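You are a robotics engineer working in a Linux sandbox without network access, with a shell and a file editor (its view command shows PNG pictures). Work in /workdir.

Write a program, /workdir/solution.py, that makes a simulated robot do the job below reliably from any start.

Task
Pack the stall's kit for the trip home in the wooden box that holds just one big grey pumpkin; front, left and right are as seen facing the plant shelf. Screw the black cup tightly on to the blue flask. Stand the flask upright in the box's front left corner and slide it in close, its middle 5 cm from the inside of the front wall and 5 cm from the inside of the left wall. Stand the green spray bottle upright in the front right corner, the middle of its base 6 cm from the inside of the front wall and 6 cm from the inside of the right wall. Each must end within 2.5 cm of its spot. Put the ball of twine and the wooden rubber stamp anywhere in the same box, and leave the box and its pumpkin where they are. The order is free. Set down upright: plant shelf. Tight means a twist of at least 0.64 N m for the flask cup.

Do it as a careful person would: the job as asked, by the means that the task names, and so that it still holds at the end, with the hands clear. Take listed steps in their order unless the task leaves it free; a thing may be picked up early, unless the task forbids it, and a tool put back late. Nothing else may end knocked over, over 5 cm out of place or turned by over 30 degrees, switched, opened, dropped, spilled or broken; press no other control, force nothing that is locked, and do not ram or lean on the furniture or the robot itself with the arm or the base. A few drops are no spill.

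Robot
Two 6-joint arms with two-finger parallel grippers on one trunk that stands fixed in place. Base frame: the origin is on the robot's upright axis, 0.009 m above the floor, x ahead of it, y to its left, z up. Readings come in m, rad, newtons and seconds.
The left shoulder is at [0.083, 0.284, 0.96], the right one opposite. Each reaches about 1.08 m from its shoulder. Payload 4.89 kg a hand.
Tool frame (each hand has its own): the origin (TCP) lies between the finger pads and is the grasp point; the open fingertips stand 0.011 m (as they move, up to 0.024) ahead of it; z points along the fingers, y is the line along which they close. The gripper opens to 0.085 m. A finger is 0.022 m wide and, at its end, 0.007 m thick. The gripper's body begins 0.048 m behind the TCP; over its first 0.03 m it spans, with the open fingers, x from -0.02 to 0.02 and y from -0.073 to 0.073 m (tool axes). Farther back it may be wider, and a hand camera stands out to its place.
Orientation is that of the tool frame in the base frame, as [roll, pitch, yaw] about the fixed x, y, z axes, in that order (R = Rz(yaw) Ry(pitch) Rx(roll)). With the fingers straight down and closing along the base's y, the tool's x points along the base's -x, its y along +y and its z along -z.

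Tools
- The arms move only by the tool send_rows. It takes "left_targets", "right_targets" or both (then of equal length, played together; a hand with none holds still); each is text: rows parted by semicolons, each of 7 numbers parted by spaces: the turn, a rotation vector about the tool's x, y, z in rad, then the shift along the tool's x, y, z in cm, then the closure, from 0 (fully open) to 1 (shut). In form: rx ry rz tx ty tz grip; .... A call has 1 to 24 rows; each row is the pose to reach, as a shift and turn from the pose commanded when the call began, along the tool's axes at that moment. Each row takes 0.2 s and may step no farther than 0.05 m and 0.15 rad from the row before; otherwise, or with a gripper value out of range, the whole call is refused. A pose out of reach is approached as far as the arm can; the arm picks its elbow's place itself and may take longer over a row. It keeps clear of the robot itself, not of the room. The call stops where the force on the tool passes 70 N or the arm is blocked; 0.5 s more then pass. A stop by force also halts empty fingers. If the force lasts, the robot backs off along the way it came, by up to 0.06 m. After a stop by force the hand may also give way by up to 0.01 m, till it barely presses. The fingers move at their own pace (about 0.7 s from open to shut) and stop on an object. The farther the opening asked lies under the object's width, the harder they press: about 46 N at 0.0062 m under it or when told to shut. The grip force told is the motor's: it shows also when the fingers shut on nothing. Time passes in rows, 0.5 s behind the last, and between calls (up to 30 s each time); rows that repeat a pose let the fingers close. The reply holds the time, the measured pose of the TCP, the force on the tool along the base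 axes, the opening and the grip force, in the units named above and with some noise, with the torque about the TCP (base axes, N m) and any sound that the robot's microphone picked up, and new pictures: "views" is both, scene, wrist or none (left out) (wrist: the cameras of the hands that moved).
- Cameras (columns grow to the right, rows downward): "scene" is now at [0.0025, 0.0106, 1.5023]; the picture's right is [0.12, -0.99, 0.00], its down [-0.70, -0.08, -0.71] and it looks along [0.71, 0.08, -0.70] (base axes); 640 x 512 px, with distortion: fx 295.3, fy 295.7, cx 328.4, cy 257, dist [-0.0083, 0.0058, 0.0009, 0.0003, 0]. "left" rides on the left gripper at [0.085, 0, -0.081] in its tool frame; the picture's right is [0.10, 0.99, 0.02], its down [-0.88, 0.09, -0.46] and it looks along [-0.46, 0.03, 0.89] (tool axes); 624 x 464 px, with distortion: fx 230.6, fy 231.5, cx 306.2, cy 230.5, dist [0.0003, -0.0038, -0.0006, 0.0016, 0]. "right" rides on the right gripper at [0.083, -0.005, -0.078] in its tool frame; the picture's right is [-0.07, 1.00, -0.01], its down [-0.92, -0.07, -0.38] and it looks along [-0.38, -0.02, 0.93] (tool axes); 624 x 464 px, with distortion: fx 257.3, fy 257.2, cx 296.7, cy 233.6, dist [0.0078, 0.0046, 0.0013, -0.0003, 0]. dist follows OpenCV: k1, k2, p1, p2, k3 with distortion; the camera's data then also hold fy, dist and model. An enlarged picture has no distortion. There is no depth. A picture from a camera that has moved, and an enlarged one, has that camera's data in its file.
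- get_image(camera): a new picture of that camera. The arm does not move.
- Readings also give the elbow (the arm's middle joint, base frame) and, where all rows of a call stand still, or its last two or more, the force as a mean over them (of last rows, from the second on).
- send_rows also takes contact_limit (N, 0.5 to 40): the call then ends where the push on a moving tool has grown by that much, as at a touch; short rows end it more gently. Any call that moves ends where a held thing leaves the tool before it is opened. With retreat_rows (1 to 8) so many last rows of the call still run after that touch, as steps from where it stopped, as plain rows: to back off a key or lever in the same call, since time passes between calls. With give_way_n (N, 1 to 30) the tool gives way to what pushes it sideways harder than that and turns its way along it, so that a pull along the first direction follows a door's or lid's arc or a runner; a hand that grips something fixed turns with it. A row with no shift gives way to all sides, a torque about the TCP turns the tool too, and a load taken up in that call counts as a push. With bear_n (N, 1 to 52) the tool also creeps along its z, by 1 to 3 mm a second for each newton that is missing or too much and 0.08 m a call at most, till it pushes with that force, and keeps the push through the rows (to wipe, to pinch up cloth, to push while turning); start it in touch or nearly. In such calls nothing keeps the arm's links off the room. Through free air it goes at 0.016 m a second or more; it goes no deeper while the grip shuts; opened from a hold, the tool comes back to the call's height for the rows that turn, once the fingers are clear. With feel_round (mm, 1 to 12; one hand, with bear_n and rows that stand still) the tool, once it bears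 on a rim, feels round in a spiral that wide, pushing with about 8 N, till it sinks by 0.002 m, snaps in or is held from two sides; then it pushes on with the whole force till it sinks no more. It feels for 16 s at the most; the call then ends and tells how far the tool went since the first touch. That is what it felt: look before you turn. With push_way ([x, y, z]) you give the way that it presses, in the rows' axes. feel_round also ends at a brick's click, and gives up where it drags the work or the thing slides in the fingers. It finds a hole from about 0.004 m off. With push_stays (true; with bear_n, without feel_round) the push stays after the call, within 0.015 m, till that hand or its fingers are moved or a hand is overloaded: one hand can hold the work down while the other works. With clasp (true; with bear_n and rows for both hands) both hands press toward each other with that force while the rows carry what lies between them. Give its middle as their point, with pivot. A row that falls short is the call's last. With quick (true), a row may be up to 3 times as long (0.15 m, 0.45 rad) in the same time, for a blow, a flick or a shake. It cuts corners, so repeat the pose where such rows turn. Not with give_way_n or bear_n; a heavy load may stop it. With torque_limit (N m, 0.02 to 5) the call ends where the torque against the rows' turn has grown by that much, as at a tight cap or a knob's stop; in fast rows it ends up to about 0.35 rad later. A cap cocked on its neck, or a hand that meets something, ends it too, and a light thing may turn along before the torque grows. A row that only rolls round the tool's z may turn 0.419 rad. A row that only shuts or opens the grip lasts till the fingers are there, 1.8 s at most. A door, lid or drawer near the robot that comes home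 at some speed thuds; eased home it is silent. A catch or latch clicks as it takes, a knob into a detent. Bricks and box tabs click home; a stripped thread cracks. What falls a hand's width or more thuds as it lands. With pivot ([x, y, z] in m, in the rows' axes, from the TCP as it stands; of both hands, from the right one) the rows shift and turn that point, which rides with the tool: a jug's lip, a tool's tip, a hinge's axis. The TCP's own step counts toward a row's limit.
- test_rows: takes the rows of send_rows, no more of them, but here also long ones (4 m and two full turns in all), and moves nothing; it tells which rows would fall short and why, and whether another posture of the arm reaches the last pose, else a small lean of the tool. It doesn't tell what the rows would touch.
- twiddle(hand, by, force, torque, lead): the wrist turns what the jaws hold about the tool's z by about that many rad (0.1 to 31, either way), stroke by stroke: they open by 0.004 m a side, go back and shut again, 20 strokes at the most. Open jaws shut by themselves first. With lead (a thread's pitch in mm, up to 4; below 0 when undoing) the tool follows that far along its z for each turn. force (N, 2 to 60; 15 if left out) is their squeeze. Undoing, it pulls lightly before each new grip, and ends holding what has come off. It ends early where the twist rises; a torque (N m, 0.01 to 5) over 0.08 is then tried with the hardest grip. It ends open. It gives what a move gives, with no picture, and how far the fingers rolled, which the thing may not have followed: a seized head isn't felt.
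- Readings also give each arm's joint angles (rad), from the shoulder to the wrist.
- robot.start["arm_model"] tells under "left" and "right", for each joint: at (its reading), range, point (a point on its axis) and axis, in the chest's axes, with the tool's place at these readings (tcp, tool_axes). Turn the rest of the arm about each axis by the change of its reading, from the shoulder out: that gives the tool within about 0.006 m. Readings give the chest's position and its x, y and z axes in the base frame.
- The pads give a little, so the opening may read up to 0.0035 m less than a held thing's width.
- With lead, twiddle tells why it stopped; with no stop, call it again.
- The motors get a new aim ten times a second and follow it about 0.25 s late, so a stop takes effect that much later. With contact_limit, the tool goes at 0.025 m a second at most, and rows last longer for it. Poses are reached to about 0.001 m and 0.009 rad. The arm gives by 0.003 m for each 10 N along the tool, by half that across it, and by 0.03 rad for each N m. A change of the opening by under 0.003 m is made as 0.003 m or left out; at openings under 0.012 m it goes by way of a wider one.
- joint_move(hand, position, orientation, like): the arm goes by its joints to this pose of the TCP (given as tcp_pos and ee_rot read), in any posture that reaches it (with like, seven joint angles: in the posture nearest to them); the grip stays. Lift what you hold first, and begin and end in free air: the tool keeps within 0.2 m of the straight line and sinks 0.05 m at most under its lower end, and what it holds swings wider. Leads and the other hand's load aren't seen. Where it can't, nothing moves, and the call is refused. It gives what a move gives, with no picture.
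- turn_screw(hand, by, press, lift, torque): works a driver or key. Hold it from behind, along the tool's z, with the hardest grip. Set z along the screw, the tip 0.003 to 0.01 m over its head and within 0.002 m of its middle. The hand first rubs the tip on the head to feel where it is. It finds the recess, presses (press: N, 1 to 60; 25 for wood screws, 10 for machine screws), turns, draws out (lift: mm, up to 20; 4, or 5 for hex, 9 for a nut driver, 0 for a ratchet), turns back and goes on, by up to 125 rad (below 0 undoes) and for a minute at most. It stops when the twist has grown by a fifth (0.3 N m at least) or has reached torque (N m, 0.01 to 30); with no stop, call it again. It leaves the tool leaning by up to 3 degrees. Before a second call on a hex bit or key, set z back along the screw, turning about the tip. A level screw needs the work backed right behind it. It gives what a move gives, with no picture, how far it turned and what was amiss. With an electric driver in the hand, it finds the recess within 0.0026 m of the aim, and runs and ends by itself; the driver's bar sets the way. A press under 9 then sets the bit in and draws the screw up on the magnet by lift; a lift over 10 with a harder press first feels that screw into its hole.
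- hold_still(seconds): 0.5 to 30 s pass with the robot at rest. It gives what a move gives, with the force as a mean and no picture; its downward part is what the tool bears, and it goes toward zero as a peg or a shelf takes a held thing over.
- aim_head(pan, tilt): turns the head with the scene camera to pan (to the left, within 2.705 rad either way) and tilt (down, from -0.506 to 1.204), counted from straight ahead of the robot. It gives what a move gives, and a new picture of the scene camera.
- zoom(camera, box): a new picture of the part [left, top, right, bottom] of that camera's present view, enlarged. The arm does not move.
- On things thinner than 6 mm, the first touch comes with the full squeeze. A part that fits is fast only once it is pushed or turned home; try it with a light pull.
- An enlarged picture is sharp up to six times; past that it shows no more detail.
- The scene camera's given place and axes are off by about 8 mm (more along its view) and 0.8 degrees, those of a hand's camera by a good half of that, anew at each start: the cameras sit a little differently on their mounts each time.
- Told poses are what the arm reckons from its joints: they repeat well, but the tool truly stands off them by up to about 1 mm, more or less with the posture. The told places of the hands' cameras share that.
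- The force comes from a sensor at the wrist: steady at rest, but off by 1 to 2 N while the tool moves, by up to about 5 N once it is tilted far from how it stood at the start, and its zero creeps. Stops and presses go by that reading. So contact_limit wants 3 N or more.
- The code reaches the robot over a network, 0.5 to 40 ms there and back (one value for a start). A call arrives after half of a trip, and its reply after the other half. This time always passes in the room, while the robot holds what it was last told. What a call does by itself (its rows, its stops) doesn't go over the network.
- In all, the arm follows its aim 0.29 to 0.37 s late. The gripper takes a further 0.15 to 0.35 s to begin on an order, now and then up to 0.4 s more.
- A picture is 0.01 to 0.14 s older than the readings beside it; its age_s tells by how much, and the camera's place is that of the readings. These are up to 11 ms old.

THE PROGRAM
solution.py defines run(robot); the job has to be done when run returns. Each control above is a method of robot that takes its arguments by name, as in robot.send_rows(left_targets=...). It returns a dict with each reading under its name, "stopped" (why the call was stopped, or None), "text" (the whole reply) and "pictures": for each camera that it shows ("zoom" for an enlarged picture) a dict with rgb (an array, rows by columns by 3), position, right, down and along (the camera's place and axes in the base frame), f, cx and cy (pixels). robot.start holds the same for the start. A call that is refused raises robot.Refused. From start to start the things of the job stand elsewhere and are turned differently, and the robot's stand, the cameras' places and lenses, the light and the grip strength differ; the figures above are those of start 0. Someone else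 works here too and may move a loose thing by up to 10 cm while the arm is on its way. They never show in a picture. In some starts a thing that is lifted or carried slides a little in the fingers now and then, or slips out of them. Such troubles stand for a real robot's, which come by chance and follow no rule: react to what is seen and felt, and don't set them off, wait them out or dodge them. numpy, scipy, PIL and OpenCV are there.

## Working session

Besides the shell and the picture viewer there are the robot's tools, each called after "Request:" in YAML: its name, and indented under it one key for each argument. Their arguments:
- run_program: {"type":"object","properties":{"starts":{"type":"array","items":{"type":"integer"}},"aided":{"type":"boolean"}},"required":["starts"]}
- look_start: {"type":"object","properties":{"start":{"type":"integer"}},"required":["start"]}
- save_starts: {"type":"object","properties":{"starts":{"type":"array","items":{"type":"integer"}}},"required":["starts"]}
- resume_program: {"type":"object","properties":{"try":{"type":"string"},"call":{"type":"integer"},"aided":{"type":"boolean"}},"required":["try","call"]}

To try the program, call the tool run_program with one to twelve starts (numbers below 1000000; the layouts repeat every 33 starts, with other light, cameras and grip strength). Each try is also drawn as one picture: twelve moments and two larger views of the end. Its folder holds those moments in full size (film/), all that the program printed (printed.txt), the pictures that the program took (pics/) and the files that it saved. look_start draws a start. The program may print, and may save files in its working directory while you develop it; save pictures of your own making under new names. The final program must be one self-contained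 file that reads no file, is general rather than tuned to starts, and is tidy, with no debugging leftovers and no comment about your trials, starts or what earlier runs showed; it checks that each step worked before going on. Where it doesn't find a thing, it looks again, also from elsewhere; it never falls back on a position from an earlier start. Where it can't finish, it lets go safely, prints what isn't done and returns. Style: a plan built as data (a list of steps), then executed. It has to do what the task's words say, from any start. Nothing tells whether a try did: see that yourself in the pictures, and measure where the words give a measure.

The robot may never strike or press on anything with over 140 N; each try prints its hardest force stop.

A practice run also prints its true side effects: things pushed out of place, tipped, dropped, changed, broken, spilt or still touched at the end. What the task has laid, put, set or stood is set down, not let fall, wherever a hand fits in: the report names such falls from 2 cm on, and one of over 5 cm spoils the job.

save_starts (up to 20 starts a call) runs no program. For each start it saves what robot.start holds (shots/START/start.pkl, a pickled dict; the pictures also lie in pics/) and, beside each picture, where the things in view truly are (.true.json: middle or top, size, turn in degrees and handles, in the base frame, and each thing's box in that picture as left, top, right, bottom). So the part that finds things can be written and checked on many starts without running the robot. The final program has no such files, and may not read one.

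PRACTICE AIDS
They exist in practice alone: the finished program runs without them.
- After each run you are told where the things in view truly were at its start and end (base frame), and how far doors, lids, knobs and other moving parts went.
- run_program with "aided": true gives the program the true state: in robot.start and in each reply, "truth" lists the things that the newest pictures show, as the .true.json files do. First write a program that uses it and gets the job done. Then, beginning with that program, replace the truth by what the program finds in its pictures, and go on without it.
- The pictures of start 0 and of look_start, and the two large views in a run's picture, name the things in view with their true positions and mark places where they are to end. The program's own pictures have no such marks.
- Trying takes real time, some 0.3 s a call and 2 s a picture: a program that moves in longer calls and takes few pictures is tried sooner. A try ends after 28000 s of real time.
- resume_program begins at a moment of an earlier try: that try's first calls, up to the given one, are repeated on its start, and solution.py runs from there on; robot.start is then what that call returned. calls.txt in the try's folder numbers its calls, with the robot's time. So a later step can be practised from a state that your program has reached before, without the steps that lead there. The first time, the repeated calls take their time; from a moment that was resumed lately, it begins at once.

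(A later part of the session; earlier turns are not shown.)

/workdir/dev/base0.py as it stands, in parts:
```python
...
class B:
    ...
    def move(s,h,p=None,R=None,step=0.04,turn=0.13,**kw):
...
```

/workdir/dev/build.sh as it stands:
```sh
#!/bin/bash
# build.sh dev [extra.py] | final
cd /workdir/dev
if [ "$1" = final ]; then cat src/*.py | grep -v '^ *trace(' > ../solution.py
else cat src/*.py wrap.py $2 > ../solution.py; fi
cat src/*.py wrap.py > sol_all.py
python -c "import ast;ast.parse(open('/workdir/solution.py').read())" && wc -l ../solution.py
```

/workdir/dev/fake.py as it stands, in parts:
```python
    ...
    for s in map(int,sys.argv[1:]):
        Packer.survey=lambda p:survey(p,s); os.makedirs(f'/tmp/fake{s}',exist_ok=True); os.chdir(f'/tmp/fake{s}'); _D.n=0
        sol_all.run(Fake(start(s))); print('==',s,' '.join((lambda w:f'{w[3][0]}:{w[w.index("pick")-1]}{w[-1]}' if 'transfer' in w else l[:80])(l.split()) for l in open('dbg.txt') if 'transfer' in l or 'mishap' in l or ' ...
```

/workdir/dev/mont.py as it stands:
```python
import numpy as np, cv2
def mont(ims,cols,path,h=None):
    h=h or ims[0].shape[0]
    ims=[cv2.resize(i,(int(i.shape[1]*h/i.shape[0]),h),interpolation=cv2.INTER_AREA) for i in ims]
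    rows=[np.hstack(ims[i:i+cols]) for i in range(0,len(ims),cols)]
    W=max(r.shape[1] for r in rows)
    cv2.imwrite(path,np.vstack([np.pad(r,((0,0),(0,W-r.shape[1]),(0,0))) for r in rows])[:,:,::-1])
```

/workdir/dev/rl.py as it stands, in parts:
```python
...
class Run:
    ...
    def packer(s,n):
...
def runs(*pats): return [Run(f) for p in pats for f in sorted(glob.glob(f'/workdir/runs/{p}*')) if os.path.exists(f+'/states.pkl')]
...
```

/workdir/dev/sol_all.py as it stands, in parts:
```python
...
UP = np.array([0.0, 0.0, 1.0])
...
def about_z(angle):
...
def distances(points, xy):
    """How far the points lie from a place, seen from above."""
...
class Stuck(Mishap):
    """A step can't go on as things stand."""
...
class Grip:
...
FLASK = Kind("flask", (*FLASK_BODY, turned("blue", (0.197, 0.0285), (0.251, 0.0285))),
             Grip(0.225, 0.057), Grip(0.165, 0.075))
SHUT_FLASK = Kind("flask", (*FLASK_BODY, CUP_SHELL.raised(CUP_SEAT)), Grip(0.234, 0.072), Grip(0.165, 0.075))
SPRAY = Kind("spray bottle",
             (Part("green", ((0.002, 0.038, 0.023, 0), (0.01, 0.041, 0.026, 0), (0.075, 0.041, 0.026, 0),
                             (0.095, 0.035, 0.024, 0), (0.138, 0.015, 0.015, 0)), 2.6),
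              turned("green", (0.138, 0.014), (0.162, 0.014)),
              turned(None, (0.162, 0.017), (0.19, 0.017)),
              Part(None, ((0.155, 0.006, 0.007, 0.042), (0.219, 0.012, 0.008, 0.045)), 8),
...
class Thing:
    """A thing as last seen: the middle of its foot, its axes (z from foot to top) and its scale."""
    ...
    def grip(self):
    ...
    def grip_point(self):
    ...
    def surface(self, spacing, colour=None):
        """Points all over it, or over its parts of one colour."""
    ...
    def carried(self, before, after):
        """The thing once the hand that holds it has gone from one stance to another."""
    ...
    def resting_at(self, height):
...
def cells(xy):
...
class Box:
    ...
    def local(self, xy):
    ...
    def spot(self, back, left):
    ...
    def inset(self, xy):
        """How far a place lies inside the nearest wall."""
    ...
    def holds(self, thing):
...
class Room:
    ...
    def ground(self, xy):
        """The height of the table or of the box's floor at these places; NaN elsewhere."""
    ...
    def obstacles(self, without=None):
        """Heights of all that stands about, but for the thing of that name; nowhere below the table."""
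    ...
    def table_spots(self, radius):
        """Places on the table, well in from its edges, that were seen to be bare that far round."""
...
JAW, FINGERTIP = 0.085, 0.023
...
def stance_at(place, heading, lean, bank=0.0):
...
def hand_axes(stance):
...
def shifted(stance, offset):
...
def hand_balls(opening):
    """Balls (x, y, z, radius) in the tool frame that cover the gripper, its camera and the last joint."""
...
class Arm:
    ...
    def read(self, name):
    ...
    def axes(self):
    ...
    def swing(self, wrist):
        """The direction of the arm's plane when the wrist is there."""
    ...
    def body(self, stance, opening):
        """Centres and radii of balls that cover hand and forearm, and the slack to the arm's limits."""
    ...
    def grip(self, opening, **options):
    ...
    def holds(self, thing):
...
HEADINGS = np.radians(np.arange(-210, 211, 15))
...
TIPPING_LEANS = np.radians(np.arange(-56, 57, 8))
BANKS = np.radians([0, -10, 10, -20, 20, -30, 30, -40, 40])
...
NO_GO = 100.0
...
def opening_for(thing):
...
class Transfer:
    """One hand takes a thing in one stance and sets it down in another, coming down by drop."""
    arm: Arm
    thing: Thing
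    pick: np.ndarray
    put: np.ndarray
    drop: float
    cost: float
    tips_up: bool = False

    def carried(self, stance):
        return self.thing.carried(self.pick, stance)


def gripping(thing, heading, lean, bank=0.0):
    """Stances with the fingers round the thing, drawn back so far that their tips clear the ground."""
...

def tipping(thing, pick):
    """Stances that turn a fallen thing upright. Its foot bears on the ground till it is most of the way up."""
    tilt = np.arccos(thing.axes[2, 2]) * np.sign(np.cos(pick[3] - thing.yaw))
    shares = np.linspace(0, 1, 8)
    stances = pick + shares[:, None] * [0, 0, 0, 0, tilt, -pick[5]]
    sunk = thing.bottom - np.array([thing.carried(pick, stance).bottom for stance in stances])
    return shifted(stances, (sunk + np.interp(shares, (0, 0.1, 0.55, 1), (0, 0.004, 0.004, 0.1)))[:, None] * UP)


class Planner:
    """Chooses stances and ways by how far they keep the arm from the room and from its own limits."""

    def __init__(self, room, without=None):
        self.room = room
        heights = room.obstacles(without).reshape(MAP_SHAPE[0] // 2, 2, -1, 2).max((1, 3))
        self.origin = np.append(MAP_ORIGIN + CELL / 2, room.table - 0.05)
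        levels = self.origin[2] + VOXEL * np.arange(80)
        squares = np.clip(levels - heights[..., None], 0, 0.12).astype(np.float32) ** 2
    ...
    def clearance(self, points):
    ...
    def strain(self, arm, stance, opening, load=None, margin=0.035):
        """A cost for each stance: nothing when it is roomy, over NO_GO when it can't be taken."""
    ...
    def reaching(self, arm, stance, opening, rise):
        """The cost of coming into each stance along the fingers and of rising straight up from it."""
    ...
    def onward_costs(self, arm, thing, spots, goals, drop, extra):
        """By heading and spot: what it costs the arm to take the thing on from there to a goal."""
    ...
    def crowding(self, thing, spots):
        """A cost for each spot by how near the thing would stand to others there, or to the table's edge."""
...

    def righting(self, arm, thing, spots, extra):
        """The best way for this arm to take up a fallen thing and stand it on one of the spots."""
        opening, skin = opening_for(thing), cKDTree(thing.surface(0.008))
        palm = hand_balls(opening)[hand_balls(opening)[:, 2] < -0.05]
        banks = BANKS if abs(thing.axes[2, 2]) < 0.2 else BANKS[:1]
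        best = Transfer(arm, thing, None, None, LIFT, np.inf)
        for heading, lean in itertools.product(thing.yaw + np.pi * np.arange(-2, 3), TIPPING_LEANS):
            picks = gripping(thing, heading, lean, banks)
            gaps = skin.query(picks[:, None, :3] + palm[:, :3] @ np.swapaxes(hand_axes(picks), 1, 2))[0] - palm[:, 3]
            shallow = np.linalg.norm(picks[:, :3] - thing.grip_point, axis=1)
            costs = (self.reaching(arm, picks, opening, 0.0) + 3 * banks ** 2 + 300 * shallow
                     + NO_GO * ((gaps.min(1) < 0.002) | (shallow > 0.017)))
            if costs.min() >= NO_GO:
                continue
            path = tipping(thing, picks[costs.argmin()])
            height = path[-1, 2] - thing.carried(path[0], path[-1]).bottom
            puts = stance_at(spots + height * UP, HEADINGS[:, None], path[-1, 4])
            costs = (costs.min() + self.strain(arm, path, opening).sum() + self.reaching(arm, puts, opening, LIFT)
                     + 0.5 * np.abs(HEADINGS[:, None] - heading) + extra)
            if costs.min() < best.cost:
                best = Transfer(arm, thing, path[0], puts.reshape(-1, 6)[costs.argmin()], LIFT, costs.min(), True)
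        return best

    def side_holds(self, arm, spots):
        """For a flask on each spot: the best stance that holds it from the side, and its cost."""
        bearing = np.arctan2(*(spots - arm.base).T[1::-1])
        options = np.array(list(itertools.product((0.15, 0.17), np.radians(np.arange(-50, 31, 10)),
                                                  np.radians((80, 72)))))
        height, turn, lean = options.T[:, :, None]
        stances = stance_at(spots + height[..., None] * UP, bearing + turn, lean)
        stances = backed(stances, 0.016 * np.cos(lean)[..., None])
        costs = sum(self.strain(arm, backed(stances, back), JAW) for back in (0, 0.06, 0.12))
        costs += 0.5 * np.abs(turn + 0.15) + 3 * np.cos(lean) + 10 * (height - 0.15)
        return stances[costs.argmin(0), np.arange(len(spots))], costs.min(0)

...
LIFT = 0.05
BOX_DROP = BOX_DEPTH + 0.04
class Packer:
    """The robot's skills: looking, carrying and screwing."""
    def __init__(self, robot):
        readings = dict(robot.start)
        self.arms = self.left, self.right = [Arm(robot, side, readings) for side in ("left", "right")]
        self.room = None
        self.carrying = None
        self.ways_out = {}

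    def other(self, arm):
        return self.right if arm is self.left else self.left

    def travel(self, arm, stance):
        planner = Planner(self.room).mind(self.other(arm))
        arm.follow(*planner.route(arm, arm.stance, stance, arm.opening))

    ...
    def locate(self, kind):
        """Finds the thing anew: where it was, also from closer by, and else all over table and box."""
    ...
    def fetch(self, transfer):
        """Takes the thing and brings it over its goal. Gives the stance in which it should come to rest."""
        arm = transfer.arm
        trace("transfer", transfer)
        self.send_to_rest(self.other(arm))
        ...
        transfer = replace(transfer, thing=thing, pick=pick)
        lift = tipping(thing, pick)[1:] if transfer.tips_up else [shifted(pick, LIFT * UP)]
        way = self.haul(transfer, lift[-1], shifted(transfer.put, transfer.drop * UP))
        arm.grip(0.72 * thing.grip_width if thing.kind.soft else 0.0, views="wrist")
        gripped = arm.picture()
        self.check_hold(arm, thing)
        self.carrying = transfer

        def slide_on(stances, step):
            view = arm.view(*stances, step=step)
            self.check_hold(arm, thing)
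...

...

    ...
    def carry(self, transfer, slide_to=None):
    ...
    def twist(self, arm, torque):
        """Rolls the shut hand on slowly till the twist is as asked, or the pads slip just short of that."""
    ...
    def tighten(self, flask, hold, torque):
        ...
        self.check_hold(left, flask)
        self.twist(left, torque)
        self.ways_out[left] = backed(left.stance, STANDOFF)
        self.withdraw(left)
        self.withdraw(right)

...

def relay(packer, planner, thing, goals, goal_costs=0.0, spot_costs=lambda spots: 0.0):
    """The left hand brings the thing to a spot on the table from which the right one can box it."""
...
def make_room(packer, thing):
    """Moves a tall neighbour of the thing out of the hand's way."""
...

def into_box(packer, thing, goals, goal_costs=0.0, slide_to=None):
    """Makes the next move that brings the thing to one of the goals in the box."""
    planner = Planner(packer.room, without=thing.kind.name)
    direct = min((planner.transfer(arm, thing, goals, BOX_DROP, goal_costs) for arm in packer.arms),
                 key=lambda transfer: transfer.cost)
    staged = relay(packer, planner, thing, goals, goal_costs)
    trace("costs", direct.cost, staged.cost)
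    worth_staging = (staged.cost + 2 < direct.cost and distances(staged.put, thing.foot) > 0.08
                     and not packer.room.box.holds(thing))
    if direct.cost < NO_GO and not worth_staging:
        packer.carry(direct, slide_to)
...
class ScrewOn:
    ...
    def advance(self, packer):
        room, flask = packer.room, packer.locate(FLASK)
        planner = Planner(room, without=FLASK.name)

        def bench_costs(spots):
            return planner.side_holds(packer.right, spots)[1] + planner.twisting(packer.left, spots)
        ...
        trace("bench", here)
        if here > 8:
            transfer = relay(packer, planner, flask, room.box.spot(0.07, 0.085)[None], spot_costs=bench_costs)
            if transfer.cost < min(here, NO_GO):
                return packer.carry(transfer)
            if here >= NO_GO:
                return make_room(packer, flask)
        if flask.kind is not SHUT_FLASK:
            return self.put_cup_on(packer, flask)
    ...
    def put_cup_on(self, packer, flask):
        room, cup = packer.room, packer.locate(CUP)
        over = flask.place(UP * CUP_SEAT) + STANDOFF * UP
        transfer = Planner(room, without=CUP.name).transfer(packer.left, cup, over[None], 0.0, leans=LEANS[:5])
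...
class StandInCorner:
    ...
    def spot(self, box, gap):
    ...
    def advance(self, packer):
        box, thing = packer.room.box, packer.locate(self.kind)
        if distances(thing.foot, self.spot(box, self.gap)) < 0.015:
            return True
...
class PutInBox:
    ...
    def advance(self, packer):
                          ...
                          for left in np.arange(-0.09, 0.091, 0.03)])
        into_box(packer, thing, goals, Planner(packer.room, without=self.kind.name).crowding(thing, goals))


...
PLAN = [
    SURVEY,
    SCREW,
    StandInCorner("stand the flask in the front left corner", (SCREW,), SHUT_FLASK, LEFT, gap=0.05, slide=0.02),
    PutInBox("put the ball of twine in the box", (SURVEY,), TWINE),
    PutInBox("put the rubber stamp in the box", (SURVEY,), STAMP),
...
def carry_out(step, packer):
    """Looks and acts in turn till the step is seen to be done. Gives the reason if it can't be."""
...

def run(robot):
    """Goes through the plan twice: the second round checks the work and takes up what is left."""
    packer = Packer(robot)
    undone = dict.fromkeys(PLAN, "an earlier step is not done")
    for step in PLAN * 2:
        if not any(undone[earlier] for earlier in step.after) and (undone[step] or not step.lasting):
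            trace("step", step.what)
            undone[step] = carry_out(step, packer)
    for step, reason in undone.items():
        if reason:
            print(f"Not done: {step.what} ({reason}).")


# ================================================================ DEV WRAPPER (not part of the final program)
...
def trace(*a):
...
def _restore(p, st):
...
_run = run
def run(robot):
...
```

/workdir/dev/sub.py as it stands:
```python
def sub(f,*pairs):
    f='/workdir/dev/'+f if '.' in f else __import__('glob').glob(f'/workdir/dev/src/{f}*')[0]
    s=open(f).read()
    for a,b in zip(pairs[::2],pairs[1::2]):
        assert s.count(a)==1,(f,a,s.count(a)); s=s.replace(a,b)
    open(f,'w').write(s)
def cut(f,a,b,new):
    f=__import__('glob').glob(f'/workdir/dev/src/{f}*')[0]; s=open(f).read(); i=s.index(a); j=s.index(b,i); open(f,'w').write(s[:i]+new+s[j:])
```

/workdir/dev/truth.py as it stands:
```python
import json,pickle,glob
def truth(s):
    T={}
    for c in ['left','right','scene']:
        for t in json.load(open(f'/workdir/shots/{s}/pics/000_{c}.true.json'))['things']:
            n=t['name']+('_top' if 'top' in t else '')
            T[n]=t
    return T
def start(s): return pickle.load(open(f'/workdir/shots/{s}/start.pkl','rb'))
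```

```bash
cd /workdir/dev; sed -n 120,178p src/50_find.py; cat rl.py ev.py; sed -n 1,60p src/20_view.py
```

```text
        return fit_outline(guess, views, self.white, free)

    def guesses(self, kind, colour, low, high):
        """The thing where it was, and stood wherever its colour reaches from low toward high."""
        last = self.room.things.get(kind.name)
        if last is not None and np.isfinite(self.room.ground(last.foot)):
            yield self.standing(kind, last.foot, last.yaw)
        points = self.coloured(colour, low, high)
        for xy in heaps(points, 0.022)[:6]:
            near = points[distances(points, xy) < 0.055]
            if len(near) >= 60 and np.percentile(near[:, 2], 97) > (low + high) / 2:
                middle = np.percentile(near, [3, 97], axis=0).mean(0)
                if np.isfinite(self.room.ground(middle)):
                    yield self.standing(kind, middle, long_way(near - near.mean(0)))

    def lying(self, kind, colour, points):
        """The thing on its side, in the ways that fit these points of that colour; the best way first."""
        model = Thing(kind, np.zeros(3), np.eye(3))
        skin = cKDTree(model.surface(0.003, colour))
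        points = points[::len(points) // 150 + 1]
        middle, fits = skin.data.mean(0), []
        for roll in (np.pi / 2, -np.pi / 2)[:1 + kind.flat_sided]:
            side = replace(model, axes=Rotation.from_euler("zy", [roll, np.pi / 2]).as_matrix()).resting_at(0.0)

            def posed(values, side=side):
                axes = about_z(20 * values[2]) @ side.axes
                return replace(side, foot=np.append(values[:2] - (axes @ middle)[:2], side.foot[2]), axes=axes)

            def misses(values, posed=posed):
                thing = posed(values)
                return skin.query((points - thing.foot) @ thing.axes)[0]

            for heading in long_way(points - points.mean(0)) + np.arange(4) * np.pi / 2:
                fit = least_squares(misses, [*points.mean(0)[:2], heading / 20], loss="cauchy", f_scale=0.005,
                                    x_scale=0.01, max_nfev=20)
                fits.append((fit.cost, posed(fit.x)))
        things = [thing for _, thing in sorted(fits, key=lambda fit: fit[0])]
        return [thing.resting_at(self.room.ground(thing.middle)) for thing in things
                if np.isfinite(self.room.ground(thing.middle))]

    def fallen(self, kind, colour):
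        """The thing on its side wherever its colour lies low, with the share of its outline that fits."""
        points = self.coloured(colour, 0.012, 0.3)
        for xy in heaps(points, 0.022, kind.height / 2)[:4]:
            near = points[distances(points, xy) < 0.75 * kind.height]
            if len(near) >= 60 and 0.022 < np.percentile(near[:, 2], 90) < 0.15:
                for guess in self.lying(kind, colour, near)[:4]:
                    thing, share = self.fit(self.fit(guess, "xyt")[0], "xyzts")
                    yield thing, share * (abs(thing.bottom - guess.bottom) < 0.015)

    def top_colours(self, xy):
        """The balanced colours of what stands at this place; black where nothing does."""
        top = self.colours[(distances(self.points, xy) < 0.028) & (self.points[:, 2] > 0.03)]
        return top / (255 * self.white) if len(top) else np.zeros((1, 3))

    def cups(self):
        """Black things of the cup's outline; dark green ones don't count."""
        for cup, share in (*map(self.fit, self.guesses(CUP, "black", 0.025, 0.08)), *self.fallen(CUP, "black")):
            red, green, _ = np.median(self.top_colours(cup.middle), axis=0) + 0.02
# run loader
import sys,pickle,glob,re,os,time
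sys.path.insert(0,'/workdir/dev')
open('/workdir/dev/sol_all.py','w').write(''.join(open(f).read() for f in sorted(glob.glob('/workdir/dev/src/*.py'))+['/workdir/dev/wrap.py']))
import sol_all
from sol_all import *
from sol_all import _D,_NM,_restore,_fmt
from mont import mont
class Run:
    def __init__(s,name):
        s.name=name.split('/')[-1]; s.dir=f'/workdir/runs/{s.name}'; s.L=pickle.load(open(s.dir+'/log.pkl','rb')); s.S=pickle.load(open(s.dir+'/states.pkl','rb'))
        files={c:sorted(glob.glob(f'{s.dir}/pics/*_{c}.png'),key=lambda f:int(f.split('/')[-1].split('_')[0])) for c in('left','right','scene')}; s.F={}; s.TT=[]; T={}
        for n,(k,kw,d) in enumerate(s.L):
            for c in d['pictures']: s.F[n,c]=files[c].pop(0)
            for t in d.get('truth') or []: T[t['name']+('_top' if 'top' in t else '')]=t
            s.TT.append(dict(T))
        s.ev=[(int(m[1]),m[2],m[3]) for l in open(s.dir+'/dbg.txt') if (m:=re.match(r'\[(\d+) \d+s\] (\w+) (.*)',l))]
    def side(s,n): return [c for c in s.L[n][2]['pictures'] if c!='scene'][0]
    def rgb(s,n,c=None): return cv2.imread(s.F[n,c or s.side(n)])[:,:,::-1].copy()
    def packer(s,n):
        class R: start=s.L[0][2]
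        p=Packer(R); _restore(p,s.S[max([k for k in s.S if k<=n] or [min(s.S)])]); p.left.readings.update(s.L[n][2]); return p
    def cal(s,c): return s.S[min(s.S)]['arms'][c=='right']
    def view(s,n):
        c=s.side(n); d=s.L[n][2]
        return View({**d['pictures'][c],'rgb':s.rgb(n)},s.cal(c)[0],np.array(d[c+'_tcp_pos']),Rotation.from_euler('xyz',d[c+'_ee_rot']).as_matrix(),d[c+'_gripper_width'])
    def true(s,n,kind):
        t=s.TT[n][_NM[kind.name]]; y=np.radians(t['yaw']); c=np.array([*t['centre'][:2],t['foot_top_z'][0]])+(.0075*about_z(y)[:,0] if kind is SPRAY else 0)
        sc=t['size'][0]/.072 if kind is TWINE else 1
        if kind is TWINE: c[2]=t['centre'][2]-.0342*sc
        return Thing(kind,c,about_z(y+np.pi),sc)
    def looks(s):
        for n,k,r in s.ev:
            if k=='look': name=re.match(r'(.*) (left|right) ',r)[1]
            if k=='transfer': name=re.match(r'\w+ (.*) pick',r)[1]
            if k in('found','close'): yield n,k,name
    def grips(s):
        for i,(n,k,r) in enumerate(s.ev):
            if k=='transfer' and s.ev[i+2][1]=='hold': yield s.ev[i+2][0],re.match(r'\w+ (.*) pick',r)[1]
def runs(*pats): return [Run(f) for p in pats for f in sorted(glob.glob(f'/workdir/runs/{p}*')) if os.path.exists(f+'/states.pkl')]
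KIND={k.name:k for k in(CUP,SHUT_FLASK,SPRAY,TWINE,STAMP)}
def draw(im,v,t,col=(255,0,0)):
    for p in t.kind.parts: cv2.polylines(im,[cv2.convexHull(np.clip(v.project(t.place(p.points()))[0],-3000,3000).round().astype(np.int32))],True,col)
    return im
NM=_NM; fmt=_fmt; D=_D
from rl import *
# ev.py KINDWORD runs... : true score / error and best false score for each look at that kind, plus surveys
kinds=[k for k in KIND if any(w in k for w in (sys.argv+[''])[1].split(','))]
def look(r,ns):
    Ls=[]
    for n in ns:
        V=[r.view(j) for j in (n-2,n-1,n)]; fn=f'/tmp/lk_{r.name}_{n}.npz'
        if not os.path.exists(fn): l=Look.from_triangle(V); np.savez(fn,p=l.points,c=l.colours)
        z=np.load(fn); Ls.append(Look(V,z['p'],z['c']))
    return Look.joined(Ls)
if __name__=='__main__':
  for r in runs(*sys.argv[2:]):
    n0=min(r.S); sv=[n for n,c in r.F if c=='left' and 0<n<=n0][2::3]
    for name in kinds:
        o=f'{r.name[:3]}/{r.name[9:]} {name[-5:]}:'; worst=(0,0)
        for n,k,nm in [(n0,'survey',name)]+list(r.looks()):
            if nm!=name and not os.environ.get('ALL'): continue
            p=r.packer(n)
            if k=='survey' or nm!=name: p.room.things.pop(name,None)
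            F=Finder(p.room,look(r,sv if k=='survey' else [n]),r.cal(r.side(n))[1]); t=r.true(n,KIND[name])
            C=list({CUP.name:F.cups,FLASK.name:F.flasks,SPRAY.name:F.bottles,TWINE.name:F.balls,STAMP.name:F.stamps}[name]())
            good=[c for c in C if distances(c[0].middle,t.middle)<.025]; bad=max([c[1] for c in C if distances(c[0].middle,t.middle)>=.025]+[0]); worst=max(worst,(bad,n))
            if nm!=name: continue
            if good:
                g=max(good,key=lambda c:c[1]); o+=f' {k[0]}{n if g[1]<1.15 else ""}:{g[1]:.1f}/{1e3*distances(g[0].middle,t.middle):.0f}'
                if name==SPRAY.name: o+=f'/{(np.degrees(g[0].yaw-t.yaw)+180)%360-180:.0f}d'
                if name==TWINE.name: o+=f'/{72*(g[0].scale-t.scale):+.0f}'
            else: o+=f' {k[0]}{n}:NONE'
        print(o,f'| false {worst[0]:.2f}@{worst[1]}')


# ---------------------------------------------------------------- cameras

def gripper_blocks(opening):
    """Corners, in the tool frame, of blocks that cover what a hand camera sees of its gripper."""
    half = opening / 2
    blocks = [((-0.03, 0.03), (-0.03, 0.03), (-0.07, -0.044))]
    for side in (-1, 1):
        blocks.append(((-0.013, 0.013), (side * (half - 0.003), side * (half + 0.012)), (-0.03, 0.019)))
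        blocks.append(((-0.022, 0.022), (side * 0.02, side * 0.078), (-0.07, -0.018)))
    return [np.array(list(itertools.product(*block))) for block in blocks]


class View:
    """A picture, freed of distortion, with the camera's place and axes (right, down, along)."""

    def __init__(self, picture, mount, tcp, tool_axes, opening):
        self.K = np.array([[picture["f"], 0.0, picture["cx"]],
                           [0.0, picture.get("fy", picture["f"]), picture["cy"]],
                           [0.0, 0.0, 1.0]])
        self.rgb = np.ascontiguousarray(picture["rgb"], dtype=np.uint8)
        if picture.get("dist") is not None:
            maps = cv2.initUndistortRectifyMap(self.K, np.array(picture["dist"], float), None,
                                               self.K, self.rgb.shape[1::-1], cv2.CV_32FC1)
            self.rgb = cv2.remap(self.rgb, *maps, cv2.INTER_CUBIC, borderMode=cv2.BORDER_REPLICATE)
        axes = np.column_stack([picture["right"], picture["down"], picture["along"]])
        self.told = np.array(picture["position"], float), Rotation.from_matrix(axes).as_matrix()
        self.facing = tool_axes[:, 2]
        self.blocks = [tcp + corners @ tool_axes.T for corners in gripper_blocks(opening)]
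        self.remount(mount)

    def remount(self, mount):
        """Corrects the told pose by the mount's error: a shift and a turn in the camera's axes."""
        position, axes = self.told
        self.position = position + axes @ mount[:3]
        self.axes = axes @ Rotation.from_rotvec(mount[3:]).as_matrix()
        self.clear = np.full(self.rgb.shape[:2], 255, np.uint8)
        for corners in self.blocks:
            self.hide(corners)

    def hide(self, points):
        """Takes what lies behind the hull of these points as unseen."""
        pixels = np.clip(self.project(points)[0], -5000, 5000)
        cv2.fillConvexPoly(self.clear, cv2.convexHull(pixels.astype(np.int32)), 0)

    def project(self, points):
        local = (points - self.position) @ self.axes
        depth = np.maximum(local[..., 2], 1e-3)
        return local[..., :2] / depth[..., None] * self.K[[0, 1], [0, 1]] + self.K[:2, 2], depth

    def rays(self, pixels):
        flat = (pixels - self.K[:2, 2]) / self.K[[0, 1], [0, 1]]
        return unit(np.concatenate([flat, np.ones_like(flat[..., :1])], -1) @ self.axes.T)

    def sample(self, image, points):
        """The image's values where the points appear, and whether the camera can see them."""
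        pixels, depth = self.project(points)
        height, width = self.clear.shape
        u, v = np.rint(pixels[..., 0]).astype(int), np.rint(pixels[..., 1]).astype(int)
```

```bash
cd /workdir/dev; cat > t_mass.py <<'E'
from rl import *
for r in runs('009','011'):
    o=r.name+' '
    for i,(n,k,s) in enumerate(r.ev):
        if k=='transfer':
            name=re.match(r'\w+ (.*) pick',s)[1]; side=s.split()[0]
            H=[e[0] for e in r.ev[i:i+8] if e[1]=='hold'][:2]
            if len(H)==2: o+=f" {name[-5:]} {r.L[H[1]][2][side+'_force'][2]-r.L[H[0]-3][2][side+'_force'][2]:.1f}"
    print(o)
E
python t_mass.py; python ev.py cup 009 011 2>&1 | cut -c1-150; ls /workdir/runs/011_start3; tail -5 /workdir/runs/011_start3/printed.txt
```

```text
009_start1  cup -0.8 flask -7.2 twine -0.6 stamp -0.7 ottle -5.8 ottle -5.0
009_start15  cup -0.7 flask -7.0 twine -1.4 twine -2.0 stamp -0.5 ottle -6.8 ottle -5.4
009_start2  cup -0.8 flask -7.0 twine -1.6 stamp -0.8 ottle -5.7
009_start21  cup -1.7 flask -6.1 twine -1.0 twine -1.2 stamp -1.2 stamp -0.5 ottle -6.1 ottle -5.2
009_start4  cup -0.9 flask -6.7 twine -1.2 stamp -0.4 ottle -5.4 ottle -5.6
009_start44  cup -1.3 flask -6.2 twine -0.5 twine -1.3 stamp -0.2 ottle -5.4 ottle -5.4
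011_start16  cup -0.5 flask -7.1 twine -0.5 stamp -0.6 stamp -0.2 ottle -5.9
011_start3  cup -0.5 flask -7.6 twine -1.5 ottle -5.4
011_start5  cup -0.5 flask -6.9 twine -1.4 twine -1.6 stamp -0.1 ottle -5.9 ottle -5.0
011_start7  cup -1.1 flask -7.1 twine -1.2 twine -0.3 stamp -1.7 ottle -5.1 ottle -5.2
011_start8  cup -1.4 cup -1.6 flask -7.0 twine -2.1 stamp -0.8 ottle -5.4 ottle -5.4
011_start9  cup -1.3 flask -6.5 twine -0.8 twine -1.3 stamp -0.2 ottle -6.5 ottle -5.6
009/1 cup: s:1.7/1 f:1.8/1 c:2.4/0 | false 0.64@54
009/15 cup: s:2.1/1 f:2.4/1 c:2.5/0 | false 0.80@46
009/2 cup: s:2.0/1 f:2.4/0 c:2.4/1 | false 0.68@46
009/21 cup: s:1.9/0 f:1.9/0 c:1.9/0 | false 0.61@46
009/4 cup: s:1.5/2 f:2.1/2 c:2.3/1 | false 0.98@59
009/44 cup: s:2.3/1 f:2.3/1 c:2.2/1 | false 0.34@46
011/16 cup: s:1.7/1 f:1.8/1 c:1.9/0 | false 0.86@54
011/3 cup: s:1.5/0 f:2.1/1 c:2.5/1 | false 1.54@59
011/5 cup: s:2.4/2 f:2.4/1 c:2.5/1 | false 0.79@46
011/7 cup: s:2.2/1 f:2.0/0 c:2.1/1 | false 0.69@46
011/8 cup: s:1.6/1 f:2.4/1 c:2.3/0 f:2.3/1 c:2.2/1 | false 0.68@54
011/9 cup: s:1.7/1 f:2.2/1 c:2.2/1 | false 0.79@46
calls.txt
dbg.txt
film
film.png
log.pkl
pics
printed.txt
solution.py
states.pkl
Not done: put the rubber stamp in the box (the rubber stamp was not found).
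Not done: stand the spray bottle in the front right corner (the spray bottle was not found).
```

```bash
cd /workdir/dev; cat > t_r2.py <<'E'
from rl import *
rng=np.random.default_rng(1)
r=Run('011_start7'); n=[n for n,k,s in r.ev if k=='step' and 'spray' in s][0]
for kind,side,keep in((SPRAY,-1,('flask',)),(SPRAY,-1,())):
    p=r.packer(n); room=p.room; room.things={k:v for k,v in room.things.items() if k in keep}; pl=Planner(room,without=kind.name); H=room.obstacles(kind.name); o=[]; arm=p.right
    print('box',room.box.origin,np.degrees(room.box.yaw),arm.base)
    while len(o)<12:
        a=rng.uniform(-np.pi,np.pi); ax=about_z(a)@Rotation.from_euler('zy',[rng.choice([-1,1])*np.pi/2,np.radians(95)]).as_matrix()
        t=Thing(kind,room.box.spot(.06+rng.normal(0,.04),side*.095+rng.normal(0,.04)),ax).resting_at(room.box.origin[2]); S=t.surface(.01)
        if room.box.inset(S).min()<0 or (H[cells(S)]-S[:,2]).max()>.02: continue
        o.append(1); op=opening_for(t); s=f'{np.degrees(a-room.box.yaw):4.0f} grip {np.round(100*room.box.local(t.grip_point))} '
        for h in t.yaw+np.pi*np.arange(-1,2):
            if abs(h-arm.swing(t.foot))>3.2: continue
            s+=f' h{np.degrees(h):4.0f} '
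            for lean in TIPPING_LEANS:
                picks=gripping(t,h,lean,BANKS); c=pl.reaching(arm,picks,op,0)
                if c.min()>=NO_GO:
                    s+='.' ; continue
                path=tipping(t,picks[c.argmin()]); C,R,sl=arm.body(path,op); g=pl.clearance(C)-R-.005
                s+='g' if g.min()<0 else str(np.argmax(sl<0)) if sl.min()<0 else '+'
        print(s)
E
python t_r2.py
```

```text
box [ 0.66  -0.218  0.734] -1.875690763302937 [ 0.06 -0.42  0.96]
  16 grip [19. -6.]  h-166 .....g......... h  14 .....+ggggg....
  34 grip [21.  4.]  h-148 ...gggggg...... h  32 ......gggggg...
  53 grip [16.  4.]  h-129 ...gggggg...... h  51 ......gggggg...
  12 grip [20. -7.]  h-169 ............... h  11 ......ggggg....
  15 grip [19. -4.]  h-167 ............... h  13 ......ggggg....
  54 grip [20.  5.]  h-128 ...ggggg....... h  52 .......ggggg...
  29 grip [20. -3.]  h-153 ....gggg....... h  27 .....+ggggg....
  55 grip [13.  1.]  h-126 ...gggggg7..... h  54 .....7ggggg....
  61 grip [18.  2.]  h-121 ...gggggg...... h  59 ......ggggg....
  50 grip [17.  8.]  h-132 ...ggggg....... h  48 ......gggggg...
  24 grip [19.  4.]  h-158 ....ggggg...... h  22 ......ggggg....
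  -8 grip [22. -9.]  h -10 ......ggggg.... h 170 ...............
box [ 0.66  -0.218  0.734] -1.875690763302937 [ 0.06 -0.42  0.96]
  11 grip [20. -3.]  h-171 ............... h   9 ......ggggg....
  41 grip [26.  5.]  h-141 ....gggg....... h  39 ......ggggg....
   7 grip [21. -1.]  h-175 ............... h   5 ......ggggg.... h 185 ...............
 100 grip [9. 8.]  h -82 .gggg.......... h  98 ......655gggg..
  46 grip [19.  0.]  h-136 ...gggggg+..... h  44 ....++ggggg....
  61 grip [12.  1.]  h-121 ..ggggggg77.... h  59 ...+77ggggg....
 107 grip [8. 3.]  h -75 ..ggggg6....... h 105 ...++776ggg....
  81 grip [15.  6.]  h-101 ..gggg......... h  79 ....766ggggg...
  34 grip [19.  0.]  h-148 ....ggggg+..... h  32 .....+ggggg....
  64 grip [13.  5.]  h-118 ..gggggg....... h  62 ....77gggggg...
  83 grip [8. 5.]  h -99 ..ggggg........ h  81 ....7665ggg....
  68 grip [15.  9.]  h-114 ..gggg......... h  66 ......ggggggg..
```

```bash
cd /workdir/dev; cat > e.py <<'E'
from sub import *
sub('15','Grip(0.225, 0.057), Grip(0.165, 0.075))','Grip(0.225, 0.057), Grip(0.15, 0.075))','Grip(0.234, 0.072), Grip(0.165, 0.075))','Grip(0.234, 0.072), Grip(0.15, 0.075))')
sub('70','''    """One hand takes a thing in one stance and sets it down in another, coming down by drop."""''','''    """One hand takes a thing in one stance and sets it down in another, coming down by drop.

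    A fallen thing is first tipped up on its foot by the angle tip, which eases the load on the grip.
    """''','    tips_up: bool = False','    tip: float = 0.0')
cut('70','def tipping','class Planner','''def tipping(thing, pick, angles):
    """Stances that tip a fallen thing up by these angles while its foot skims the ground."""
    stances = pick + angles[:, None] * [0, 0, 0, 0, 1, 0]
    sunk = thing.bottom - np.array([thing.carried(pick, stance).bottom for stance in stances])
    return shifted(stances, (sunk + 0.004 * (angles != 0))[:, None] * UP)


''')
cut('70','    def righting','    def side_holds','''    def righting(self, arm, thing, spots, extra):
        """The best way for this arm to take up a fallen thing and stand it on one of the spots."""
        opening, skin = opening_for(thing), cKDTree(thing.surface(0.008))
        palm = hand_balls(opening)[hand_balls(opening)[:, 2] < -0.05]
        banks = BANKS if abs(thing.axes[2, 2]) < 0.2 else BANKS[:1]
        best = Transfer(arm, thing, None, None, LIFT, np.inf)
        for half_turns, lean in itertools.product(range(-2, 3), TIPPING_LEANS):
            picks = gripping(thing, thing.yaw + np.pi * half_turns, lean, banks)
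            gaps = skin.query(picks[:, None, :3] + palm[:, :3] @ np.swapaxes(hand_axes(picks), 1, 2))[0] - palm[:, 3]
            shallow = np.linalg.norm(picks[:, :3] - thing.grip_point, axis=1)
            costs = (self.reaching(arm, picks, opening, LIFT) + 3 * banks ** 2 + 300 * shallow
                     + NO_GO * ((gaps.min(1) < 0.002) | (shallow > 0.017)))
            if costs.min() >= NO_GO:
                continue
            pick, tilt = picks[costs.argmin()], np.arccos(thing.axes[2, 2]) * (-1) ** half_turns
            angles = tilt * np.linspace(0, 1, 11)
            path = tipping(thing, pick, angles)
            tip = angles[np.cumprod(self.strain(arm, path[1:7], opening) < NO_GO).sum()]
            puts = stance_at(spots + (path[-1, 2] - thing.bottom) * UP, HEADINGS[:, None], lean + tilt)
            costs = (costs.min() + 10 * np.cos(tip) + self.reaching(arm, puts, opening, LIFT)
                     + 0.5 * np.abs(HEADINGS[:, None] - pick[3]) + extra)
            if costs.min() < best.cost:
                best = Transfer(arm, thing, pick, puts.reshape(-1, 6)[costs.argmin()], LIFT, costs.min(), tip)
        return best

''')
sub('80','''        lift = tipping(thing, pick)[1:] if transfer.tips_up else [shifted(pick, LIFT * UP)]
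''','''        lift = [*tipping(thing, pick, np.linspace(0, transfer.tip, 5))] if transfer.tip else [pick]
        lift.append(shifted(lift[-1], LIFT * UP))
''')
sub('90','''def into_box(''','''def stand_up(packer, thing):
    """Takes up a fallen thing and stands it on the table."""
    planner, standing = Planner(packer.room, without=thing.kind.name), replace(thing, axes=np.eye(3))
    spots = packer.room.table_spots(standing.radius)
    costs = planner.crowding(standing, spots) + 2 * distances(spots, thing.middle)
    near = np.argsort(costs)[:60]
    transfer = min((planner.righting(arm, thing, spots[near], costs[near]) for arm in packer.arms),
                   key=lambda transfer: transfer.cost)
    if transfer.cost < NO_GO:
        return packer.carry(transfer)
    return make_room(packer, thing)


def into_box(''')
E
python e.py; sed -i 's/w=\[(pl.righting(arm,t,sp,0).cost,arm.side\[0\]) for arm in p.arms\]; c=min(w+\[(999,.-.)\])/w=[((x:=pl.righting(arm,t,sp,0)).cost,arm.side[0]+f"{abs(np.degrees(x.tip)):.0f}c") for arm in p.arms]; c=min(w+[(999,"-")])/' t_right.py; python t_right.py
```

```text
spray bottle 3 5/7:-999 56/9:-999 58/11:r57c19 61/11:-999 61/12:r48c567 64/10:r48c553 64/11:r48c553 64/13:-999 66/6:-999 68/12:r57c19 69/12:-999 69/13:-999 78/13:r48c552 79/6:-999 80/12:r57c380 84/11:r48c551 5s
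spray bottle 0 -7/11:r57c117 19/15:r57c14 23/12:r57c17 42/9:r57c117 47/10:r57c14 49/10:r57c18 50/11:r57c15 52/9:r57c14 53/8:r57c20 53/9:r57c15 62/7:r57c17 80/8:r57c15 87/10:r57c14 91/7:r57c16 94/6:l10c20 111/8:l10c19 5s
flask 0 -98/6:r54c14 -98/7:r54c12 -94/7:r54c12 -92/12:r54c10 -90/8:r54c11 -74/10:r54c10 -73/11:r54c10 -65/15:r54c10 -61/14:r54c10 -58/14:r54c10 -34/11:r54c10 -10/8:r54c11 1/4:-999 2/12:r54c10 3/5:-999 15/8:r54c13 4s
spray bottle 3 43/6:-999 49/6:-999 52/7:-999 54/10:-999 54/10:-999 54/9:-999 55/9:-999 56/9:-999 57/6:-999 59/6:-999 60/11:-999 64/12:-999 65/7:-999 66/11:-999 67/6:-999 68/12:-999 7s
spray bottle 0 -5/7:r57c18 6/10:r57c116 8/8:r57c117 9/7:r57c16 17/13:r57c116 25/11:r57c116 29/12:r57c15 34/13:r57c14 39/12:r57c117 47/14:r57c14 50/9:r57c177 55/10:r57c14 58/13:r57c13 64/13:r57c14 67/8:r57c16 90/6:-999 5s
flask 0 -94/11:r54c10 -89/4:-999 -89/7:r54c11 -76/11:r54c10 -74/9:r54c10 -59/14:r54c10 -56/15:r54c10 -47/12:r54c10 -45/12:r54c10 -43/14:r54c10 -41/10:r54c10 -26/13:r54c10 -3/6:-999 7/6:-999 10/7:r54c13 13/8:r54c150 4s
```

```bash
cd /workdir/dev; ./build.sh dev; python fake.py 0 1 2 4 6 7 13 16 18 21 22 28 > /tmp/o1.txt 2>&1 & 
sed 's/^if __name__==.__main__.:/PLAN.insert(3,PLAN.pop(5))\nif 1:/; s#/tmp/fake{s}#/tmp/fakeb{s}#g' fake.py > fake2.py; python fake2.py 0 1 2 4 6 7 13 16 18 21 22 28 > /tmp/o2.txt 2>&1; wait; cat /tmp/o1.txt /tmp/o2.txt
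```

```text
1807 ../solution.py
== 0 l:cup0.6 r:flask0.0 r:twine2.5 r:stamp5.7 l:bottle2.4 r:bottle0.4
== 1 l:cup1.0 r:flask0.0 r:twine3.6 r:stamp2.2 l:bottle4.0 r:bottle0.4
== 2 l:cup0.6 r:flask0.0 r:twine5.8 r:stamp2.9 r:bottle0.4
== 4 l:cup1.5 r:flask0.3 r:twine3.9 r:stamp1.9 r:bottle2.2
== 6 l:cup1.0 r:flask0.0 r:twine5.1 r:stamp1.9 l:bottle2.3 r:bottle0.1
== 7 l:cup1.1 r:flask0.0 l:twine8.1 r:twine3.4 r:stamp2.9 l:bottle2.5 r:bottle0.1
== 13 l:cup0.9 r:flask0.3 r:twine6.6 r:stamp4.1 l:bottle2.9 r:bottle0.4
== 16 l:cup1.4 r:flask0.0 r:twine2.0 l:stamp1.7 r:stamp1.7 r:bottle0.1
== 18 l:cup0.7 r:flask0.3 l:twine8.1 r:twine3.9 r:stamp3.3 l:bottle2.4 r:bottle0.3
== 21 l:cup1.8 r:flask1.1 l:twine6.1 r:twine3.4 r:stamp4.4 r:bottle2.5
== 22 l:cup0.6 l:flask0.6 r:twine3.5 r:stamp3.2 l:bottle2.7 r:bottle1.2
== 28 l:cup0.8 r:flask0.0 r:twine4.4 r:stamp3.6 l:bottle1.3 r:bottle0.4
== 0 l:cup0.6 r:flask0.0 l:bottle3.2 r:bottle0.3 r:twine3.1 l:stamp4.1 r:stamp3.1
== 1 l:cup1.0 r:flask0.0 l:bottle4.0 r:bottle0.4 r:twine5.0 r:stamp2.3
== 2 l:cup0.6 r:flask0.0 r:bottle0.4 r:twine5.2 r:stamp2.9
== 4 l:cup1.5 r:flask0.3 r:bottle2.2 r:twine5.7 r:stamp2.6
== 6 l:cup1.0 r:flask0.0 l:bottle2.3 r:bottle0.1 r:twine5.6 r:stamp1.9
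== 7 l:cup1.1 r:flask0.0 l:bottle3.0 r:bottle0.1 l:twine8.3 r:twine3.8 r:stamp3.8
== 13 l:cup0.9 r:flask0.3 l:bottle2.9 r:bottle0.4 r:twine8.7 r:stamp4.1
== 16 l:cup1.4 r:flask0.0 r:bottle0.1 r:twine2.7 l:stamp2.0 r:stamp1.6
Not done: put the ball of twine in the box (no hand can get at the ball of twine).
== 18 l:cup0.7 r:flask0.3 l:bottle2.8 r:bottle0.4 [75 162s] mishap STUCK no hand can get at the ball of twine
 r:stamp4.3 [95 216s] mishap STUCK no hand can get at the ball of twine

== 21 l:cup1.8 r:flask1.1 r:bottle2.5 l:twine7.8 r:twine5.9 l:stamp3.8 r:stamp3.5
== 22 l:cup0.6 l:flask0.6 l:bottle2.9 r:bottle1.2 r:twine6.9 l:stamp4.3 r:stamp3.9
== 28 l:cup0.8 r:flask0.0 l:bottle1.4 r:bottle0.1 r:twine5.3 r:stamp3.7
```

```bash
cd /workdir/dev; cat > e.py <<'E'
from sub import *
cut('90','def relay','def stand_up','''def cheapest(transfers):
    return min(transfers, key=lambda transfer: transfer.cost)


def relay(packer, arm, planner, thing, goals, goal_costs=0.0, spot_costs=lambda spots: 0.0):
    """How this arm best brings the thing to a spot on the table from which the right one can box it."""
    spots = packer.room.table_spots(thing.radius)
    if not packer.room.box.holds(thing):
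        spots = np.vstack([spots, [*thing.grip_point[:2], packer.room.table]])
    costs = planner.crowding(thing, spots) + 2 * distances(spots, thing.foot) + spot_costs(spots)
    near = np.argsort(distances(spots, packer.right.base) + (costs >= NO_GO))[:90]
    onward = planner.onward_costs(packer.right, thing, spots[near], goals, BOX_DROP, goal_costs)
    return planner.transfer(arm, thing, spots[near], LIFT, costs[near] + onward)


def make_room(packer, thing):
    """Moves a neighbour of the thing out of the hand's way; the taller it is, the farther off it hinders."""
    def leeway(other):
        return distances(other.middle, thing.grip_point) - 0.1 - 0.3 * other.kind.height

    for other in sorted(packer.room.things.values(), key=leeway):
        if other.kind.name != thing.kind.name and leeway(other) < 0 and packer.can_lift(other):
            other = packer.locate(other.kind)
            planner = Planner(packer.room, without=other.kind.name)
            transfer = cheapest(relay(packer, arm, planner, other, packer.room.box.spot(0.15, 0.0)[None],
                                      spot_costs=lambda spots: NO_GO * (distances(spots, thing.grip_point) < 0.19))
                                for arm in packer.arms)
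            if transfer.cost < NO_GO:
                return packer.carry(transfer)
    raise Stuck(f"no hand can get at the {thing.kind.name}")


''')
sub('90','''    transfer = min((planner.righting(arm, thing, spots[near], costs[near]) for arm in packer.arms),
                   key=lambda transfer: transfer.cost)
''','''    transfer = cheapest(planner.righting(arm, thing, spots[near], costs[near]) for arm in packer.arms)
''','''    planner = Planner(packer.room, without=thing.kind.name)
    direct = min((planner.transfer(arm, thing, goals, BOX_DROP, goal_costs) for arm in packer.arms),
                 key=lambda transfer: transfer.cost)
    staged = relay(packer, planner, thing, goals, goal_costs)
''','''    planner, boxed = Planner(packer.room, without=thing.kind.name), packer.room.box.holds(thing)
    direct = cheapest(planner.transfer(arm, thing, goals, LIFT if boxed else BOX_DROP, goal_costs)
                      for arm in packer.arms)
    staged = relay(packer, packer.left, planner, thing, goals, goal_costs)
''','''    worth_staging = (staged.cost + 2 < direct.cost and distances(staged.put, thing.foot) > 0.08
                     and not packer.room.box.holds(thing))
''','''    worth_staging = staged.cost + 2 < direct.cost and distances(staged.put, thing.grip_point) > 0.08 and not boxed
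''','''        planner = Planner(room, without=FLASK.name)

''','''        if not flask.upright:
            return stand_up(packer, flask)
        planner = Planner(room, without=FLASK.name)

''','''        if here > 8:
            transfer = relay(packer, planner, flask, room.box.spot(0.07, 0.085)[None], spot_costs=bench_costs)
            if transfer.cost < min(here, NO_GO):
                return packer.carry(transfer)
            if here >= NO_GO:
                return make_room(packer, flask)
''','''        if here > 8 and packer.can_lift(flask):
            transfer = relay(packer, packer.left, planner, flask, room.box.spot(0.07, 0.085)[None],
                             spot_costs=bench_costs)
            if transfer.cost < min(here, NO_GO):
                return packer.carry(transfer)
        if here >= NO_GO:
            return make_room(packer, flask)
''','''        over = flask.place''','''        if not cup.upright:
            return stand_up(packer, cup)
        over = flask.place''','''        if distances(thing.foot, self.spot(box, self.gap)) < 0.015:''','''        if not thing.upright:
            return stand_up(packer, thing)
        if distances(thing.foot, self.spot(box, self.gap)) < 0.015:''',
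'''        into_box(packer, thing, goals, Planner(packer.room, without=self.kind.name).crowding(thing, goals))
''','''        crowding = Planner(packer.room, without=self.kind.name).crowding(thing, goals)
        into_box(packer, thing, goals, crowding + 4 * distances(goals, goals[-1]))
''')
cut('90','def run(robot)','    for step, reason in','''def run(robot):
    """Goes through the plan till a whole round, which checks the work, finds nothing more to move."""
    packer = Packer(robot)
    undone = dict.fromkeys(PLAN, "an earlier step is not done")
    for _ in range(4):
        moves = packer.moves
        for step in PLAN:
            if not any(undone[earlier] for earlier in step.after) and (undone[step] or not step.lasting):
                trace("step", step.what)
                undone[step] = carry_out(step, packer)
        if packer.moves == moves and not any(undone.values()):
            return
''')
sub('80','''        self.ways_out = {}

''','''        self.ways_out = {}
        self.cup_tight = False
        self.moves = 0

    def can_lift(self, thing):
        return self.cup_tight or thing.kind is not SHUT_FLASK

''','''        self.carrying = transfer

''','''        self.carrying = transfer
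        self.moves += 1

''','''        self.twist(left, torque)
''','''        self.twist(left, torque)
        self.cup_tight = True
''')
sub('summ.py',"re.search(r'(\\S+) *\\] put',r)","re.search(r'(\\S+) +\\S+ *\\] put',r)")
E
python e.py; cat > mkres.py <<'E'
# mkres.py RUN CALL [body.py] : writes /tmp/res.py, an experiment that restores the packer's state and goes on with the plan
import sys,pickle,zlib,base64
S=pickle.load(open(f'/workdir/runs/{sys.argv[1]}/states.pkl','rb')); n=max(k for k in S if k<=int(sys.argv[2])); print('state',n)
b=base64.b64encode(zlib.compress(pickle.dumps(S[n]),9)).decode()
body=open(sys.argv[3]).read() if len(sys.argv)>3 else '''
def _pre(p): p.cup_tight = True; ScrewOn.advance = lambda s, p: True
'''
open('/tmp/res.py','w').write(f'''
def _experiment(robot):
    import zlib, base64
    def survey(p):
        _restore(p, _pk.loads(zlib.decompress(base64.b64decode("{b}"))))
        for a in p.arms: a.closure = min(1, max(0, 1 - a.opening / JAW))
        _pre(p)
    Packer.survey = survey
    _run(robot)
'''+body)
E
grep -n 'step\|mishap\|!!' ../runs/011_start3/dbg.txt | cut -c1-130 | head -20; grep -c . ../runs/011_start3/calls.txt; sed -n '268,276p' ../runs/011_start3/calls.txt | cut -c1-120
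```

```text
1:[0 0s] step look over the table and the box
13:[46 101s] step screw the cup tightly on to the flask
68:[98 251s] step stand the flask in the front left corner
102:[123 311s] step put the ball of twine in the box
112:[132 330s] mishap the ball of twine is not where it was
138:[156 389s] step put the rubber stamp in the box
149:   !! [169] stopped in row 9 (right hand): the held thing left the tool; the commanded pose is now the measured one []
150:[169 420s] mishap stopped in row 9 (right hand): the held thing left the tool; the commanded pose is now the measured one
189:[249 626s] mishap STUCK the rubber stamp was not found
190:[249 626s] step stand the spray bottle in the front right corner
215:   !! [267] stopped in row 3 (right hand): the held thing left the tool; the commanded pose is now the measured one ['heard: t
216:[267 674s] mishap stopped in row 3 (right hand): the held thing left the tool; the commanded pose is now the measured one
270:[380 966s] mishap STUCK the spray bottle was not found
271:[380 966s] step draw the hands clear
272:[381 970s] step stand the flask in the front left corner
279:[385 980s] step put the ball of twine in the box
284:[389 988s] step put the rubber stamp in the box
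341:[507 1296s] mishap STUCK the rubber stamp was not found
342:[507 1296s] step stand the spray bottle in the front right corner
395:[617 1582s] mishap STUCK the spray bottle was not found
618
268 676.2 s send_rows
269 678.0 s send_rows
270 680.5 s send_rows
271 682.1 s send_rows
272 683.9 s send_rows
273 685.7 s send_rows
274 690.6 s send_rows
275 692.2 s send_rows
276 694.0 s send_rows
```

```bash
cd /workdir/dev; python - <<'E'
from sub import *
sub('90','''        if packer.moves == moves and not any(undone.values()):
            return
''','''        if packer.moves == moves:
            break
''')
E
python mkres.py 011_start3 269; ./build.sh dev /tmp/res.py
```

```text
state 269
1844 ../solution.py
```

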